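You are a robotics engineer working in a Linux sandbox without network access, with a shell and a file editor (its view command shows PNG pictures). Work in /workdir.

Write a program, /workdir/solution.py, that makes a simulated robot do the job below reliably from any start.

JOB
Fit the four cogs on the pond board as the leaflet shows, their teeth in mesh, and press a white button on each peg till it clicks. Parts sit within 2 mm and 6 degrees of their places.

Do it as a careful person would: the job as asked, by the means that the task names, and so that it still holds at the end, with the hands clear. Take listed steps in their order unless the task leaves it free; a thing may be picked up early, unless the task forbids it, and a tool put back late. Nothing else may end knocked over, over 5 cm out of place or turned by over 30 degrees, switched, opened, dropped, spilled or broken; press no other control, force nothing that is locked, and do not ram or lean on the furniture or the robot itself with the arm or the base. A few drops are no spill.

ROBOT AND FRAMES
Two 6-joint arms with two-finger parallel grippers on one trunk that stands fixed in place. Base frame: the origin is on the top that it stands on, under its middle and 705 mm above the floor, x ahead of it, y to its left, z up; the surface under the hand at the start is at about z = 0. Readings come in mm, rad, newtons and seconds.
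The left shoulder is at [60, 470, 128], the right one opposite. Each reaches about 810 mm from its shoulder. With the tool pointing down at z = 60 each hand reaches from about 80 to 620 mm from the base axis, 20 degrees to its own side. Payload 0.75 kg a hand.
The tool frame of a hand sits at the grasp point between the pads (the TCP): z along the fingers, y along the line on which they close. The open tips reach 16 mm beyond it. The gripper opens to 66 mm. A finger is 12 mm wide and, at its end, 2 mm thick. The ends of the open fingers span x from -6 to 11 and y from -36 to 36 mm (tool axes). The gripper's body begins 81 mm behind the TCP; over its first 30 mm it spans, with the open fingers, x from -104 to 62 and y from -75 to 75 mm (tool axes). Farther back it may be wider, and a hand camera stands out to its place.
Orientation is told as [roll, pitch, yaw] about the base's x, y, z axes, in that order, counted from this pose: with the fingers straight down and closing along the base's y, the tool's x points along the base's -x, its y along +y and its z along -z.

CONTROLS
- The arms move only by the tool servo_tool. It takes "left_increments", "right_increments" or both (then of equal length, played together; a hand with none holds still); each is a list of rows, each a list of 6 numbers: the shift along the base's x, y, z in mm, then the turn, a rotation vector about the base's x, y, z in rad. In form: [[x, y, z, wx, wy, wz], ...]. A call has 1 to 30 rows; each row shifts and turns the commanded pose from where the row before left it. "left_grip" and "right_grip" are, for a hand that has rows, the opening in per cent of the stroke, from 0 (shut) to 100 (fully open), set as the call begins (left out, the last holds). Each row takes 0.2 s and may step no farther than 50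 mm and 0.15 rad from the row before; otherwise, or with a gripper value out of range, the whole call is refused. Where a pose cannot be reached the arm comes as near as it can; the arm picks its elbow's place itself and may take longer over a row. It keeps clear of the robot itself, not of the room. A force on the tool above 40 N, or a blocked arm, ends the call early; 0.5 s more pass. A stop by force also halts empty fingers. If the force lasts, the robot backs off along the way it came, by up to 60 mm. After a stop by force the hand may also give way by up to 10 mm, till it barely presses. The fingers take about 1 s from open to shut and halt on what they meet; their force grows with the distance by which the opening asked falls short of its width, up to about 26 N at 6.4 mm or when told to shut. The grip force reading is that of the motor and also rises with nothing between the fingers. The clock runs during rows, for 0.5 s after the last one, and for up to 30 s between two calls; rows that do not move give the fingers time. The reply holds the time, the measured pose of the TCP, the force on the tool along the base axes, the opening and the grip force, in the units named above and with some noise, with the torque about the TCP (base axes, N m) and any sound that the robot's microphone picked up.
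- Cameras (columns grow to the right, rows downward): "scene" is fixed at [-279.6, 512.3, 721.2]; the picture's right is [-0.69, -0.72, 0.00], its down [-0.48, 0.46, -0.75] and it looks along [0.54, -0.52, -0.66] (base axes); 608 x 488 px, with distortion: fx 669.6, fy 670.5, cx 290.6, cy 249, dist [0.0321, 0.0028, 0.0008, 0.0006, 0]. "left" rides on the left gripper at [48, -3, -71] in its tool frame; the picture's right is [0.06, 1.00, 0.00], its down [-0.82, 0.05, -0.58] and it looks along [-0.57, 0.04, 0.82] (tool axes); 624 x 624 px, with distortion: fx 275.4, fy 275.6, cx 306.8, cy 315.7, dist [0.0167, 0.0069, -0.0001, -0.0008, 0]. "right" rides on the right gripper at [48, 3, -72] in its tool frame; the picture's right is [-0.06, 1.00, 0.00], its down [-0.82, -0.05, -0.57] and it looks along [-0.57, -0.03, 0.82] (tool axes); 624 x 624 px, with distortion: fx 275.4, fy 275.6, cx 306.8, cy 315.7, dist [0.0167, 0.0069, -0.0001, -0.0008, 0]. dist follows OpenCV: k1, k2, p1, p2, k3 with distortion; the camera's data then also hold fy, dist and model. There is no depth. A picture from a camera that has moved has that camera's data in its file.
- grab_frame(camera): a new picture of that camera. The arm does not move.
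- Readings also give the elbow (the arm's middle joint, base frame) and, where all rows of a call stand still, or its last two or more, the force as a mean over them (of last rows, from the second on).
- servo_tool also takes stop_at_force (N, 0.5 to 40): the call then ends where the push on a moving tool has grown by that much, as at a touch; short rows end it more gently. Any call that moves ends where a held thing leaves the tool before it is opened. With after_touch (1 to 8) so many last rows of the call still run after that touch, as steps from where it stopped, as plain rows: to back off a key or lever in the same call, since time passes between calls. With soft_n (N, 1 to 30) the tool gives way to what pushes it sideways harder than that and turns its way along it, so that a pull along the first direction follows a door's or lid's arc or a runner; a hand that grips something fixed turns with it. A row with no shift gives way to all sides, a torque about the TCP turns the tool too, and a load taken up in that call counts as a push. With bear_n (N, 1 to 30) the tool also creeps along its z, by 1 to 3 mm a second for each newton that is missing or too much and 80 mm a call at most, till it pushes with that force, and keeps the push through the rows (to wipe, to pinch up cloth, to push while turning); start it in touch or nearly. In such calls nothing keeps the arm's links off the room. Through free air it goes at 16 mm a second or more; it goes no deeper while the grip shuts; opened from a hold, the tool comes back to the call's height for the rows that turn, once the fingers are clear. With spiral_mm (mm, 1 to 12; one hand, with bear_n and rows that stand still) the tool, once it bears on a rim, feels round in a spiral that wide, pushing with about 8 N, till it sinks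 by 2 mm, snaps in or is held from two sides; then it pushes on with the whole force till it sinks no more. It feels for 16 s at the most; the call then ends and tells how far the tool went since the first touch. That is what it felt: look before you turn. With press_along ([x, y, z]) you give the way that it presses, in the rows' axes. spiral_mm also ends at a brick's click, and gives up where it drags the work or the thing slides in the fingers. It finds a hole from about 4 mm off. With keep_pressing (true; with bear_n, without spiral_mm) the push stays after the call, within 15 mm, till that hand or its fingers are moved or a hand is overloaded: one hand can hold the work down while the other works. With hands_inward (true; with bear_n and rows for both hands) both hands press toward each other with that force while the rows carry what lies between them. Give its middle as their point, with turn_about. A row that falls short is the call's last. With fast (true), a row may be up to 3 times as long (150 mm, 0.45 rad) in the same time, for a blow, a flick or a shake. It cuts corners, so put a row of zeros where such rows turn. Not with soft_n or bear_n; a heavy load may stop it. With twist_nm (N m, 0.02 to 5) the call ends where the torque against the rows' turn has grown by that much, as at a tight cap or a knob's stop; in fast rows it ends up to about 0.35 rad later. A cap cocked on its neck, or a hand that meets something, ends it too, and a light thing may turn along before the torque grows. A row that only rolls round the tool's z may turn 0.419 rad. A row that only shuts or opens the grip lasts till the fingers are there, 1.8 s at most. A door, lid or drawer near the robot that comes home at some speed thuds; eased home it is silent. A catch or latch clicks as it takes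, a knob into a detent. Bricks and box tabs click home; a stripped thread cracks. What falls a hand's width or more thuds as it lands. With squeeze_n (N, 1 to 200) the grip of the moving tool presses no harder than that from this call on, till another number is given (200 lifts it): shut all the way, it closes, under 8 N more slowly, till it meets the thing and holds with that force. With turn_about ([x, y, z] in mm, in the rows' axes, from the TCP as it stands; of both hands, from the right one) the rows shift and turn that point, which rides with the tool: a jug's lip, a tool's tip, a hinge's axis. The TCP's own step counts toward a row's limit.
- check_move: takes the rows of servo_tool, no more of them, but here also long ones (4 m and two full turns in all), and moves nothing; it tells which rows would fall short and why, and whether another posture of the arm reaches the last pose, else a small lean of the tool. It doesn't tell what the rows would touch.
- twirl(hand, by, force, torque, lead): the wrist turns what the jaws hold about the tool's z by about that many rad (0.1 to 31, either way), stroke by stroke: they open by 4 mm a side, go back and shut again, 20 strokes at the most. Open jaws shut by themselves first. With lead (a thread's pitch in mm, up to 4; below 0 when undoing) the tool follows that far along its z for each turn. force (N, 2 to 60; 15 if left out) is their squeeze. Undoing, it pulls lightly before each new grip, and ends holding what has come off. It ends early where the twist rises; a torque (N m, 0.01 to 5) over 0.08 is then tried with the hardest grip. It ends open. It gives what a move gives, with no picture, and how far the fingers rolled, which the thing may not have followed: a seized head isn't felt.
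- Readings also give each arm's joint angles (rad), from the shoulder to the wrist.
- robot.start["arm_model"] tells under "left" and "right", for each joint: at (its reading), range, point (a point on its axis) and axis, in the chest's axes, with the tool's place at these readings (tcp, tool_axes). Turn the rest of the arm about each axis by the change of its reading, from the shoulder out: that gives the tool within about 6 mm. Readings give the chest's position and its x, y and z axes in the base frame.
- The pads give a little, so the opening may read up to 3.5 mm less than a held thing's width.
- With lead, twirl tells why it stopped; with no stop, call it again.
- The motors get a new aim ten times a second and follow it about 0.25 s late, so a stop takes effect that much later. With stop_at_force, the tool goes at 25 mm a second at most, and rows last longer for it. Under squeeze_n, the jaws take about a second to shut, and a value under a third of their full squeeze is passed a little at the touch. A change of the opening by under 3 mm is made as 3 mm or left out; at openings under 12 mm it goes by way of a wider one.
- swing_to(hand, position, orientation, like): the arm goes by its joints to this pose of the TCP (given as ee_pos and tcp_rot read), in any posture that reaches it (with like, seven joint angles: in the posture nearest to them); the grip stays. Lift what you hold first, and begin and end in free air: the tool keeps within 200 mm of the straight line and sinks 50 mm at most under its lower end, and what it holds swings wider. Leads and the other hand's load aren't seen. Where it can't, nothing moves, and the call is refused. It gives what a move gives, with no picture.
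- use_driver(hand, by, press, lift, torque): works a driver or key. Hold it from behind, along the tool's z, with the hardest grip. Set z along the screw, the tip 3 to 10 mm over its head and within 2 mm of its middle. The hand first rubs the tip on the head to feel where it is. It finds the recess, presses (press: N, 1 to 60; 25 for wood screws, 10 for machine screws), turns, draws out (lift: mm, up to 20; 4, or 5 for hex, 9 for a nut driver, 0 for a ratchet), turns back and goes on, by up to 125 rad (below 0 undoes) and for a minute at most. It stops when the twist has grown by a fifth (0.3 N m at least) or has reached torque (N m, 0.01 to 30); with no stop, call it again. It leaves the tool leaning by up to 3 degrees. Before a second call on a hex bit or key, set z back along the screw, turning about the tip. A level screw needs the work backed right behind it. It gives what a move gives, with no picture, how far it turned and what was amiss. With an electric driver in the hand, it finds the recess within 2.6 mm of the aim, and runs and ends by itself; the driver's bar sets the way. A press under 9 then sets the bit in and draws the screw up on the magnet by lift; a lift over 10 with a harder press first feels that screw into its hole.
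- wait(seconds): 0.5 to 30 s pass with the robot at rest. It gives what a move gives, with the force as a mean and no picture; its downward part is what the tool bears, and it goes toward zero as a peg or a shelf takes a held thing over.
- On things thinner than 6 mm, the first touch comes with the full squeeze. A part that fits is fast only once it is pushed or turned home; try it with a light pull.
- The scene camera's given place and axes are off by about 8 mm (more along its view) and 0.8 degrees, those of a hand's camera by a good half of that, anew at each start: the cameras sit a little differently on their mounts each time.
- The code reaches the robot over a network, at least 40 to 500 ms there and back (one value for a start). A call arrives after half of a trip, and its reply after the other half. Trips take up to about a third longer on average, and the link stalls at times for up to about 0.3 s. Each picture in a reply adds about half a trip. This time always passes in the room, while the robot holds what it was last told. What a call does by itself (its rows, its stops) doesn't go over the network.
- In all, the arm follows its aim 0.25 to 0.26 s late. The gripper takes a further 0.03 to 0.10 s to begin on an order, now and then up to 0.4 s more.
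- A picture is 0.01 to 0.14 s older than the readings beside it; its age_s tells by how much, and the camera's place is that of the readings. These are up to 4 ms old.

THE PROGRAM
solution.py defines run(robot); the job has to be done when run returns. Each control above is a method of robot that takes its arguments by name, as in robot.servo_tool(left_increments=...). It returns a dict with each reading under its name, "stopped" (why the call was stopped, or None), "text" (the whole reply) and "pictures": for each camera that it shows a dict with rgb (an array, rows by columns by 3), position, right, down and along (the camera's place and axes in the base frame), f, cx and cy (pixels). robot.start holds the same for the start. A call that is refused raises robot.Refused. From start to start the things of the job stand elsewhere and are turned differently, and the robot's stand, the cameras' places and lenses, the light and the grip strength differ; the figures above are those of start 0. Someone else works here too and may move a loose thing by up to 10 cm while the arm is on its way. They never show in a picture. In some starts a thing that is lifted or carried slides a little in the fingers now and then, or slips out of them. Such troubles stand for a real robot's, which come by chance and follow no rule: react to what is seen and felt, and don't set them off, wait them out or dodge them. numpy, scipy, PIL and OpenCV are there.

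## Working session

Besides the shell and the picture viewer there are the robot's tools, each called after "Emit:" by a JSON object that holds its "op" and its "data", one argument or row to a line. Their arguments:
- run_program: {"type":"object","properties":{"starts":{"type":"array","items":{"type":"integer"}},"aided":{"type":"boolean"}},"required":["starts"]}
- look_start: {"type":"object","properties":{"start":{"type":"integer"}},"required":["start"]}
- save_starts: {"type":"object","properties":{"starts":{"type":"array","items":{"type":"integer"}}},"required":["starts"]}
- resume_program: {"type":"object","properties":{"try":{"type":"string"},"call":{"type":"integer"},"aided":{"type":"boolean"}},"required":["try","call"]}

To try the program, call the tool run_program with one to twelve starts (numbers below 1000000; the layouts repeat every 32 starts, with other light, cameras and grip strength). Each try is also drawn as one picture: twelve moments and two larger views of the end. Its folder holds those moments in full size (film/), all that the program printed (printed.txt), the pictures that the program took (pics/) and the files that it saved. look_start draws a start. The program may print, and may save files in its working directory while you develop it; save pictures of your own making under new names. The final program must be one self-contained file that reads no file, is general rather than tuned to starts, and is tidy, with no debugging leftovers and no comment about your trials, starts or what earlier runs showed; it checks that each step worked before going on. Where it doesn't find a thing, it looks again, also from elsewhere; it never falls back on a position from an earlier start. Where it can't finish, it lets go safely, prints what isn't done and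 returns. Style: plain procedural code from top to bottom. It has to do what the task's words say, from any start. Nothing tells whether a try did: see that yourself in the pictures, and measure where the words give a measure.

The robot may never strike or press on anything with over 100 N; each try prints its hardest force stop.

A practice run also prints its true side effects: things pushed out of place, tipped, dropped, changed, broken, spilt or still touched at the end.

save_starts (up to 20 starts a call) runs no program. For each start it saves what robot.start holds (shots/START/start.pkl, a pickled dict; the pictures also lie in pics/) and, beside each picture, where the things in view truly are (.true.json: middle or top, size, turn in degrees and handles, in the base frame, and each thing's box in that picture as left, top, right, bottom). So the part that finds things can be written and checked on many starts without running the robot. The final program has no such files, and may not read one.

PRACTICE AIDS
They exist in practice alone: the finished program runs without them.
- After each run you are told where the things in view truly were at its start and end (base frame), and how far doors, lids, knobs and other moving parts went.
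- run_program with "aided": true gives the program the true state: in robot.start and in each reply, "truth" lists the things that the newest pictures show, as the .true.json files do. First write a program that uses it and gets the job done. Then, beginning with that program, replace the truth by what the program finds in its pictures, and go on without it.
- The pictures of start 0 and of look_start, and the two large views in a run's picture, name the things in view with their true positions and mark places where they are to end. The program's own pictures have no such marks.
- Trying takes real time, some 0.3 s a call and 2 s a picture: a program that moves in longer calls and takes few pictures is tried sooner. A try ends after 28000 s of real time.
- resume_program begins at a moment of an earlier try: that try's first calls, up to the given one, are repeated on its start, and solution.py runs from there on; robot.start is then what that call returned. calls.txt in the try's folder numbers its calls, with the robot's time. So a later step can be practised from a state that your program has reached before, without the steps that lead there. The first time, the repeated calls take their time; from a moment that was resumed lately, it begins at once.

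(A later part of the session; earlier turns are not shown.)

Emit:
{"op": "run_program", "data": {
  "starts": [206,207,208,209],
  "aided": true
}}

```text
start 206: the program ran to its end; ended at 769 s after 612 calls; force stops 0; side effects: none; picture: runs/017_start206/film.png
truly, at the start (base frame, mm): cog board middle [257.0, 37.0, 26.0], turned 98.0 degrees; red cog middle [316.0, 371.0, 20.0], turned 84.0 degrees; yellow cog middle [251.0, -143.0, 18.0], turned 20.0 degrees; blue cog middle [339.0, -187.0, 18.0], turned 64.0 degrees; green cog middle [333.0, 257.0, 18.0], turned 46.0 degrees; peg button middle [231.0, 355.0, 15.0], turned -86.0 degrees; peg button middle [239.0, 296.0, 15.0], turned -86.0 degrees; peg button middle [249.0, 236.0, 15.0], turned -86.0 degrees; peg button middle [257.0, -217.0, 15.0], turned -90.0 degrees; wooden play tray middle [293.0, -175.0, 7.0], turned -90.0 degrees; leaflet middle [534.0, 37.0, 133.0], turned -87.0 degrees; wooden play tray middle [283.0, 329.0, 7.0], turned -86.0 degrees; green stacking ring middle [365.0, -315.0, 9.0], turned -90.0 degrees; yellow stacking ring middle [500.0, -325.0, 61.0], turned -90.0 degrees; orange stacking ring middle [500.0, -325.0, 43.0], turned -90.0 degrees; teal fish ball middle [478.0, 384.0, 52.0], turned -90.0 degrees
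truly, at the end (base frame, mm): cog board middle [257.0, 37.0, 26.0], turned 98.0 degrees; red cog middle [272.0, -15.0, 33.0], turned 100.0 degrees; yellow cog middle [236.0, 29.0, 31.0], turned 61.0 degrees; blue cog middle [267.0, 66.0, 31.0], turned 109.0 degrees; green cog middle [222.0, 93.0, 31.0], turned -29.0 degrees; peg button middle [222.0, 93.0, 53.0], turned -117.0 degrees; peg button middle [236.0, 28.0, 53.0], turned -116.0 degrees; peg button middle [267.0, 66.0, 53.0], turned -132.0 degrees; peg button middle [272.0, -15.0, 53.0], turned -58.0 degrees; blue stacking ring middle [285.0, -370.0, 9.0], turned -90.0 degrees; red cube block middle [330.0, -440.0, 16.0], turned -90.0 degrees; wooden play tray middle [283.0, 329.0, 7.0], turned -86.0 degrees; blue cylinder block middle [308.0, -493.0, 19.0], turned -73.0 degrees; green stacking ring middle [365.0, -315.0, 9.0], turned -90.0 degrees; yellow triangle block middle [335.0, -543.0, 19.0], turned -56.0 degrees; teal fish ball middle [478.0, 384.0, 52.0], turned -90.0 degrees
truly, parts that move: left birch drawer slides from 0 (shut) to 304 (open) mm: 0 at the start, 0 to 0 on the way, 0 at the end; shape sorter lid turns from 0 (shut) to 115 (open) degrees: -0 at the start, -0 to -0 on the way, -0 at the end; top grey drawer slides from 0 (shut) to 296 (open) mm: 0 at the start, 0 to 0 on the way, 0 at the end
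The red part: the move was stopped.
The yellow part: the move was stopped.
The blue part: the move was stopped.
The green part: the move was stopped.
The white part: the move was stopped.
The white part: the move was stopped.
The white part: the move was stopped.
All four cogs are in mesh, and all four buttons have clicked.

start 207: the program ran to its end; ended at 926 s after 745 calls; force stops 13, the hardest at 55 N; side effects: none; picture: runs/017_start207/film.png
truly, at the start (base frame, mm): cog board middle [270.0, 59.0, 26.0], turned -16.0 degrees; red cog middle [329.0, 350.0, 20.0], turned 80.0 degrees; yellow cog middle [255.0, -143.0, 18.0], turned 23.0 degrees; blue cog middle [345.0, -183.0, 18.0], turned 67.0 degrees; green cog middle [338.0, 235.0, 18.0], turned 42.0 degrees; peg button middle [243.0, 340.0, 15.0], turned -90.0 degrees; peg button middle [247.0, 280.0, 15.0], turned -90.0 degrees; peg button middle [253.0, 220.0, 15.0], turned -90.0 degrees; peg button middle [265.0, -217.0, 15.0], turned -87.0 degrees; wooden play tray middle [298.0, -173.0, 7.0], turned -87.0 degrees; leaflet middle [548.0, -8.0, 133.0], turned -83.0 degrees; wooden play tray middle [293.0, 310.0, 7.0], turned -90.0 degrees; green stacking ring middle [365.0, -315.0, 9.0], turned -90.0 degrees; yellow stacking ring middle [500.0, -325.0, 61.0], turned -90.0 degrees; orange stacking ring middle [500.0, -325.0, 43.0], turned -90.0 degrees; red stacking ring middle [500.0, -325.0, 25.0], turned -90.0 degrees
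truly, at the end (base frame, mm): cog board middle [269.0, 49.0, 26.0], turned -13.0 degrees; red cog middle [215.0, 53.0, 33.0], turned -14.0 degrees; yellow cog middle [268.0, 72.0, 31.0], turned 60.0 degrees; blue cog middle [292.0, 29.0, 31.0], turned 97.0 degrees; green cog middle [334.0, 61.0, 31.0], turned -17.0 degrees; peg button middle [215.0, 53.0, 53.0], turned -118.0 degrees; peg button middle [264.0, 133.0, 9.0], turned 121.0 degrees; peg button middle [268.0, 71.0, 53.0], turned -174.0 degrees; peg button middle [292.0, 29.0, 53.0], turned -54.0 degrees; blue stacking ring middle [285.0, -370.0, 9.0], turned -90.0 degrees; red cube block middle [330.0, -440.0, 16.0], turned -90.0 degrees; wooden play tray middle [288.0, 280.0, 7.0], turned -88.0 degrees; blue cylinder block middle [308.0, -493.0, 19.0], turned -73.0 degrees; green stacking ring middle [365.0, -315.0, 9.0], turned -90.0 degrees; yellow triangle block middle [335.0, -543.0, 19.0], turned -56.0 degrees; teal fish ball middle [478.0, 384.0, 52.0], turned -90.0 degrees
truly, parts that move: left birch drawer slides from 0 (shut) to 304 (open) mm: 0 at the start, 0 to 0 on the way, 0 at the end; shape sorter lid turns from 0 (shut) to 115 (open) degrees: -0 at the start, -0 to -0 on the way, -0 at the end; top grey drawer slides from 0 (shut) to 296 (open) mm: 0 at the start, 0 to 0 on the way, 0 at the end
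The red part: the move was stopped.
The green part: the move was stopped.
The white part: the move was stopped.
The white part: the move was stopped.
The white part: the fingers met something.
The white part: the fingers met something.
The white part: the fingers met something.
The white part: the part is not where it was seen.
The white part: the fingers met something.
The white part: the fingers met something.
The white part: the fingers met something.
The white part: the fingers met something.
The white part: the fingers met something.
The white part: the fingers met something.
The white part: the fingers met something.
The white part: the fingers met something.
The white part: the fingers met something.
The white part: the fingers met something.
Stopped: the white part could not be fitted. Not done: the button on the green cog's peg.

start 208: the program ran to its end; ended at 918 s after 708 calls; force stops 9, the hardest at 50 N; side effects: none; picture: runs/017_start208/film.png
truly, at the start (base frame, mm): cog board middle [335.0, 101.0, 26.0], turned -92.0 degrees; red cog middle [318.0, 433.0, 20.0], turned 79.0 degrees; yellow cog middle [251.0, -94.0, 18.0], turned 24.0 degrees; blue cog middle [341.0, -132.0, 18.0], turned 68.0 degrees; green cog middle [325.0, 318.0, 18.0], turned 41.0 degrees; peg button middle [232.0, 425.0, 15.0], turned -91.0 degrees; peg button middle [235.0, 365.0, 15.0], turned -91.0 degrees; peg button middle [240.0, 305.0, 15.0], turned -91.0 degrees; peg button middle [262.0, -167.0, 15.0], turned -86.0 degrees; wooden play tray middle [295.0, -123.0, 7.0], turned -86.0 degrees; teal fish ball middle [478.0, 434.0, 52.0], turned -90.0 degrees; wooden play tray middle [281.0, 394.0, 7.0], turned -91.0 degrees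; leaflet middle [569.0, 78.0, 133.0], turned -88.0 degrees; green and orange spiky ball middle [579.0, 419.0, 59.0], turned 11.0 degrees; clear scalloped dish middle [531.0, 458.0, 15.0], turned -90.0 degrees; pink and blue spiky ball middle [535.0, 519.0, 59.0], turned 13.0 degrees
truly, at the end (base frame, mm): cog board middle [335.0, 101.0, 26.0], turned -92.0 degrees; red cog middle [329.0, 155.0, 33.0], turned -92.0 degrees; yellow cog middle [358.0, 106.0, 31.0], turned 15.0 degrees; blue cog middle [320.0, 75.0, 31.0], turned 70.0 degrees; green cog middle [359.0, 39.0, 31.0], turned 23.0 degrees; peg button middle [357.0, 106.0, 53.0], turned -123.0 degrees; peg button middle [329.0, 155.0, 53.0], turned -116.0 degrees; peg button middle [234.0, 245.0, 9.0], turned -83.0 degrees; peg button middle [359.0, 40.0, 53.0], turned -44.0 degrees; red cube block middle [330.0, -390.0, 16.0], turned -90.0 degrees; wooden play tray middle [281.0, 394.0, 7.0], turned -91.0 degrees; blue cylinder block middle [308.0, -443.0, 19.0], turned -73.0 degrees; blue stacking ring middle [285.0, -320.0, 9.0], turned -90.0 degrees; yellow triangle block middle [335.0, -493.0, 19.0], turned -56.0 degrees; green stacking ring middle [365.0, -265.0, 9.0], turned -90.0 degrees; shape sorter lid middle [463.0, -465.0, 89.0], turned to -0.0 degrees (shut 0.0, open 115.0)
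truly, parts that move: shape sorter lid turns from 0 (shut) to 115 (open) degrees: -0 at the start, -0 to -0 on the way, -0 at the end; top grey drawer slides from 0 (shut) to 296 (open) mm: 0 at the start, 0 to 0 on the way, 0 at the end
The red part: the move was stopped.
The blue part: the move was stopped.
The white part: the move was stopped.
The white part: the move was stopped.
The white part: the move was stopped.
The white part: the part is not where it was seen.
The white part: the fingers met something.
The white part: the fingers met something.
The white part: the fingers met something.
The white part: the fingers met something.
The white part: the fingers met something.
The white part: the fingers met something.
The white part: the fingers met something.
The white part: the fingers met something.
The white part: the fingers met something.
Stopped: the white part could not be fitted. Not done: the button on the blue cog's peg.

start 209: the program ran to its end; ended at 914 s after 709 calls; force stops 1, the hardest at 40 N; side effects: none; picture: runs/017_start209/film.png
truly, at the start (base frame, mm): cog board middle [261.0, 50.0, 26.0], turned -89.0 degrees; red cog middle [330.0, 370.0, 20.0], turned 77.0 degrees; yellow cog middle [273.0, -133.0, 18.0], turned 16.0 degrees; blue cog middle [358.0, -182.0, 18.0], turned 60.0 degrees; green cog middle [334.0, 255.0, 18.0], turned 39.0 degrees; peg button middle [243.0, 364.0, 15.0], turned -93.0 degrees; peg button middle [245.0, 304.0, 15.0], turned -93.0 degrees; peg button middle [248.0, 244.0, 15.0], turned -93.0 degrees; peg button middle [274.0, -207.0, 15.0], turned -94.0 degrees; wooden play tray middle [313.0, -167.0, 7.0], turned -94.0 degrees; leaflet middle [540.0, -25.0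, 133.0], turned -90.0 degrees; wooden play tray middle [292.0, 332.0, 7.0], turned -93.0 degrees; teal fish ball middle [478.0, 384.0, 52.0], turned -90.0 degrees; green stacking ring middle [365.0, -315.0, 9.0], turned -90.0 degrees; yellow stacking ring middle [500.0, -325.0, 61.0], turned -90.0 degrees; orange stacking ring middle [500.0, -325.0, 43.0], turned -90.0 degrees
truly, at the end (base frame, mm): cog board middle [261.0, 49.0, 26.0], turned -89.0 degrees; red cog middle [253.0, 104.0, 33.0], turned -89.0 degrees; yellow cog middle [283.0, 56.0, 31.0], turned 52.0 degrees; blue cog middle [247.0, 23.0, 31.0], turned 127.0 degrees; green cog middle [288.0, -10.0, 31.0], turned -7.0 degrees; peg button middle [252.0, 103.0, 53.0], turned -125.0 degrees; peg button middle [247.0, 23.0, 53.0], turned -91.0 degrees; peg button middle [283.0, 56.0, 53.0], turned -123.0 degrees; peg button middle [288.0, -11.0, 53.0], turned 165.0 degrees; blue stacking ring middle [285.0, -370.0, 9.0], turned -90.0 degrees; wooden play tray middle [287.0, 343.0, 7.0], turned -92.0 degrees; red cube block middle [330.0, -440.0, 16.0], turned -90.0 degrees; blue cylinder block middle [308.0, -493.0, 19.0], turned -73.0 degrees; green stacking ring middle [365.0, -315.0, 9.0], turned -90.0 degrees; yellow triangle block middle [335.0, -543.0, 19.0], turned -56.0 degrees; shape sorter lid middle [463.0, -515.0, 89.0], turned to -0.0 degrees (shut 0.0, open 115.0)
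truly, parts that move: left birch drawer slides from 0 (shut) to 304 (open) mm: 0 at the start, 0 to 0 on the way, 0 at the end; shape sorter lid turns from 0 (shut) to 115 (open) degrees: -0 at the start, -0 to -0 on the way, -0 at the end; top grey drawer slides from 0 (shut) to 296 (open) mm: 0 at the start, 0 to 0 on the way, 0 at the end
The blue part: the move was stopped.
The white part: the move was stopped.
The white part: the move was stopped.
The white part: the move was stopped.
The white part: it is not seen in the fingers.
The white part: the fingers met something.
The white part: the move was stopped.
All four cogs are in mesh, and all four buttons have clicked.
```

```bash
cd /workdir; for r in runs/017*; do echo "## $r"; grep -h "DROP\|STAND\|^[A-Z]\|STOPPED\|RETRY\|angle" $r/notes.txt | sed 's/  */ /g' | cut -c1-190; done
```

```text
## runs/017_start206
[57] DROP red 0.05 [([313.0, 350.0, 20.0], 0)]
The red part: the move was stopped.
[114] DROP yellow 0.86 [([224.0, -8.0, 37.0], 21)]
The yellow part: the move was stopped.
[178] DROP blue 0.05 [([338.0, -173.0, 18.0], 0)]
The blue part: the move was stopped.
[239] DROP green 0.72 [([253.0, 139.0, 30.0], 0)]
The green part: the move was stopped.
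[281] angle red 2.42
[284] angle yellow -3.81
[301] angle yellow -1.55
[305] angle blue 2.91
[308] angle green -2.97
[325] DROP white 0.67 [([231.0, 355.0, 15.0], 0), ([239.0, 296.0, 15.0], 0), ([232.0, 137.0, 27.0], 0)]
The white part: the move was stopped.
[400] DROP white 0.19 [([243.0, 249.0, 15.0], 0), ([232.0, 137.0, 27.0], 0)]
The white part: the move was stopped.
[480] DROP white 0.05 [([245.0, 238.0, 15.0], 0)]
The white part: the move was stopped.
All four cogs are in mesh, and all four buttons have clicked.
## runs/017_start207
[57] DROP red 0.01 [([328.0, 350.0, 20.0], 0)]
The red part: the move was stopped.
[174] DROP green 0.76 [([338.0, 110.0, 30.0], 0)]
The green part: the move was stopped.
[215] angle red -1.06
[218] angle yellow 0.98
[221] angle blue -0.84
[224] angle green 1.39
[241] DROP white 0.97 [([243.0, 340.0, 15.0], 0), ([247.0, 280.0, 15.0], 0), ([148.0, 137.0, 9.0], 162)]
The white part: the move was stopped.
[317] DROP white 0.54 [([264.0, 153.0, 9.0], 180), ([148.0, 137.0, 9.0], 162)]
The white part: the move was stopped.
[329] STAND UP 162.38 by 45.0 [-0.42 -0.07 -0.91] [ 0.34 0.05 -0.94]
[334] STOPPED stopped in row 5 (left hand): the force on the tool passed its limit at 46 N (the readings are from after the stop); the commanded pose is now the measured one
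The white part: the fingers met something.
[348] STAND UP 162.35 by 55.0 [-0.29 -0.57 -0.77] [ 0.12 0.23 -0.97]
[355] STOPPED stopped in row 3 (left hand): the force on the tool passed its limit at 45 N (the readings are from after the stop); the commanded pose is now the measured one
The white part: the fingers met something.
[369] STAND UP 162.83 by 50.0 [-0.12 0.13 -0.98] [ 0.43 -0.47 -0.77]
[377] STOPPED stopped in row 4 (left hand): the force on the tool passed its limit at 49 N (the readings are from after the stop); the commanded pose is now the measured one
The white part: the fingers met something.
[436] RETRY
The white part: the part is not where it was seen.
[481] STAND UP 163.32 by 50.0 [-0.17 0.03 -0.98] [ 0.63 -0.11 -0.77]
[503] STAND UP 84.67 by 55.0 [-0.25 0.06 -0.97] [ 0.62 -0.16 -0.77]
[578] STOPPED stopped in row 3 (left hand): the force on the tool passed its limit at 45 N (the readings are from after the stop); the commanded pose is now the measured one
The white part: the fingers met something.
[590] STAND UP 163.01 by 45.0 [-0.42 -0.07 -0.91] [ 0.34 0.06 -0.94]
[599] STOPPED stopped in row 3 (left hand): the force on the tool passed its limit at 55 N (the readings are from after the stop); the commanded pose is now the measured one
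The white part: the fingers met something.
[613] STAND UP 165.88 by 55.0 [-0.28 -0.58 -0.77] [ 0.11 0.23 -0.97]
[620] STOPPED stopped in row 3 (left hand): the force on the tool passed its limit at 40 N (the readings are from after the stop); the commanded pose is now the measured one
The white part: the fingers met something.
[634] STAND UP 162.47 by 50.0 [ 0.05 0.17 -0.98] [-0.19 -0.61 -0.77]
[639] STOPPED stopped in row 4 (left hand): the force on the tool passed its limit at 51 N (the readings are from after the stop); the commanded pose is now the measured one
The white part: the fingers met something.
[651] STAND UP 164.46 by 50.0 [-0.13 0.11 -0.98] [ 0.49 -0.42 -0.77]
[654] STOPPED stopped in row 5 (left hand): the force on the tool passed its limit at 44 N (the readings are from after the stop); the commanded pose is now the measured one
The white part: the fingers met something.
[665] STAND UP 165.0 by 50.0 [-0.13 0.12 -0.98] [ 0.48 -0.43 -0.77]
[668] STOPPED stopped in row 5 (left hand): the force on the tool passed its limit at 46 N (the readings are from after the stop); the commanded pose is now the measured one
The white part: the fingers met something.
[680] STAND UP 161.44 by 45.0 [-0.39 -0.17 -0.91] [ 0.31 0.14 -0.94]
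[686] STOPPED stopped in row 3 (left hand): the force on the tool passed its limit at 49 N (the readings are from after the stop); the commanded pose is now the measured one
The white part: the fingers met something.
[701] STAND UP 163.47 by 50.0 [-0.1 0.14 -0.98] [ 0.38 -0.52 -0.77]
[707] STOPPED stopped in row 6 (left hand): the force on the tool passed its limit at 46 N (the readings are from after the stop); the commanded pose is now the measured one
The white part: the fingers met something.
[719] STAND UP 165.25 by 50.0 [-0.13 0.12 -0.98] [ 0.48 -0.43 -0.77]
[723] STOPPED stopped in row 2 (left hand): the force on the tool passed its limit at 48 N (the readings are from after the stop); the commanded pose is now the measured one
The white part: the fingers met something.
[734] STAND UP 165.59 by 50.0 [-0.14 0.11 -0.98] [ 0.51 -0.4 -0.77]
[737] STOPPED stopped in row 6 (left hand): the force on the tool passed its limit at 43 N (the readings are from after the stop); the commanded pose is now the measured one
The white part: the fingers met something.
Stopped: the white part could not be fitted. Not done: the button on the green cog's peg.
## runs/017_start208
[59] DROP red 0.05 [([320.0, 426.0, 20.0], 0)]
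The red part: the move was stopped.
[147] DROP blue 0.63 [([329.0, -1.0, 30.0], 0)]
The blue part: the move was stopped.
[224] angle red -0.14
[227] angle yellow 0.28
[230] angle blue -0.35
[233] angle green 0.91
[249] DROP white 0.78 [([232.0, 425.0, 15.0], 0), ([235.0, 365.0, 15.0], 0), ([234.0, 245.0, 9.0], 90), ([262.0, -167.0, 15.0], 0)]
The white part: the move was stopped.
[333] DROP white 0.05 [([230.0, 407.0, 15.0], 0), ([234.0, 245.0, 9.0], 90), ([262.0, -167.0, 15.0], 0)]
The white part: the move was stopped.
[419] DROP white 0.37 [([234.0, 245.0, 9.0], 90), ([299.0, -90.0, 15.0], 0)]
The white part: the move was stopped.
The white part: the part is not where it was seen.
[556] STAND UP 93.11 by 55.0 [-0.26 -0.03 -0.97] [ 0.64 0.07 -0.77]
[561] STOPPED stopped in row 5 (left hand): the force on the tool passed its limit at 45 N (the readings are from after the stop); the commanded pose is now the measured one
The white part: the fingers met something.
[573] STAND UP 91.68 by 55.0 [-0.26 -0.03 -0.97] [ 0.64 0.08 -0.77]
[579] STOPPED stopped in row 5 (left hand): the force on the tool passed its limit at 41 N (the readings are from after the stop); the commanded pose is now the measured one
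The white part: the fingers met something.
[591] STAND UP 95.03 by 55.0 [-0.26 -0.03 -0.97] [ 0.64 0.07 -0.77]
[598] STOPPED stopped in row 5 (left hand): the force on the tool passed its limit at 47 N (the readings are from after the stop); the commanded pose is now the measured one
The white part: the fingers met something.
[610] STAND UP 92.22 by 55.0 [-0.26 -0.03 -0.97] [ 0.64 0.07 -0.77]
[615] STOPPED stopped in row 5 (left hand): the force on the tool passed its limit at 50 N (the readings are from after the stop); the commanded pose is now the measured one
The white part: the fingers met something.
[627] STAND UP 93.25 by 55.0 [-0.26 -0.03 -0.97] [ 0.64 0.07 -0.77]
[632] STOPPED stopped in row 5 (left hand): the force on the tool passed its limit at 46 N (the readings are from after the stop); the commanded pose is now the measured one
The white part: the fingers met something.
[644] STAND UP 91.59 by 55.0 [-0.26 -0.03 -0.97] [ 0.64 0.08 -0.77]
[649] STOPPED stopped in row 5 (left hand): the force on the tool passed its limit at 48 N (the readings are from after the stop); the commanded pose is now the measured one
The white part: the fingers met something.
[661] STAND UP 95.19 by 55.0 [-0.26 -0.02 -0.97] [ 0.64 0.06 -0.77]
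[666] STOPPED stopped in row 5 (left hand): the force on the tool passed its limit at 50 N (the readings are from after the stop); the commanded pose is now the measured one
The white part: the fingers met something.
[678] STAND UP 92.85 by 55.0 [-0.26 -0.03 -0.97] [ 0.64 0.07 -0.77]
[683] STOPPED stopped in row 5 (left hand): the force on the tool passed its limit at 44 N (the readings are from after the stop); the commanded pose is now the measured one
The white part: the fingers met something.
[695] STAND UP 93.08 by 55.0 [-0.26 -0.03 -0.97] [ 0.64 0.07 -0.77]
[700] STOPPED stopped in row 5 (left hand): the force on the tool passed its limit at 47 N (the readings are from after the stop); the commanded pose is now the measured one
The white part: the fingers met something.
Stopped: the white part could not be fitted. Not done: the button on the blue cog's peg.
## runs/017_start209
[124] DROP blue 0.64 [([285.0, -51.0, 30.0], 0)]
The blue part: the move was stopped.
[214] angle red -0.06
[217] angle yellow -1.22
[220] angle blue 2.32
[223] angle green -2.12
[243] DROP white 0.02 [([243.0, 364.0, 15.0], 0), ([247.0, 300.0, 15.0], 0), ([307.0, 260.0, 15.0], 0), ([274.0, -207.0, 15.0], 0)]
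The white part: the move was stopped.
[321] DROP white 0.9 [([392.0, 182.0, 9.0], 90), ([307.0, 260.0, 15.0], 0), ([274.0, -207.0, 15.0], 0)]
The white part: the move was stopped.
[403] DROP white 0.05 [([392.0, 182.0, 9.0], 90), ([258.0, -177.0, 15.0], 180)]
The white part: the move was stopped.
[463] RETRY
The white part: it is not seen in the fingers.
[490] STAND UP 169.33 by 65.0 [-0.01 -0.57 -0.82] [ 0.01 0.5 -0.87]
[513] STAND UP 94.71 by 70.0 [-0. -0.64 -0.77] [ 0. 0.5 -0.87]
[598] STOPPED stopped in row 3 (left hand): the force on the tool passed its limit at 40 N (the readings are from after the stop); the commanded pose is now the measured one
The white part: the fingers met something.
[610] STAND UP 92.99 by 55.0 [-0.64 0.03 -0.77] [ 0.26 -0.01 -0.97]
[614] STOPPED stopped in row 5 (left hand): the arm was blocked; the commanded pose is now the measured one
The white part: the move was stopped.
[625] STAND UP 93.65 by 55.0 [-0.64 0.02 -0.77] [ 0.26 -0.01 -0.97]
All four cogs are in mesh, and all four buttons have clicked.
```

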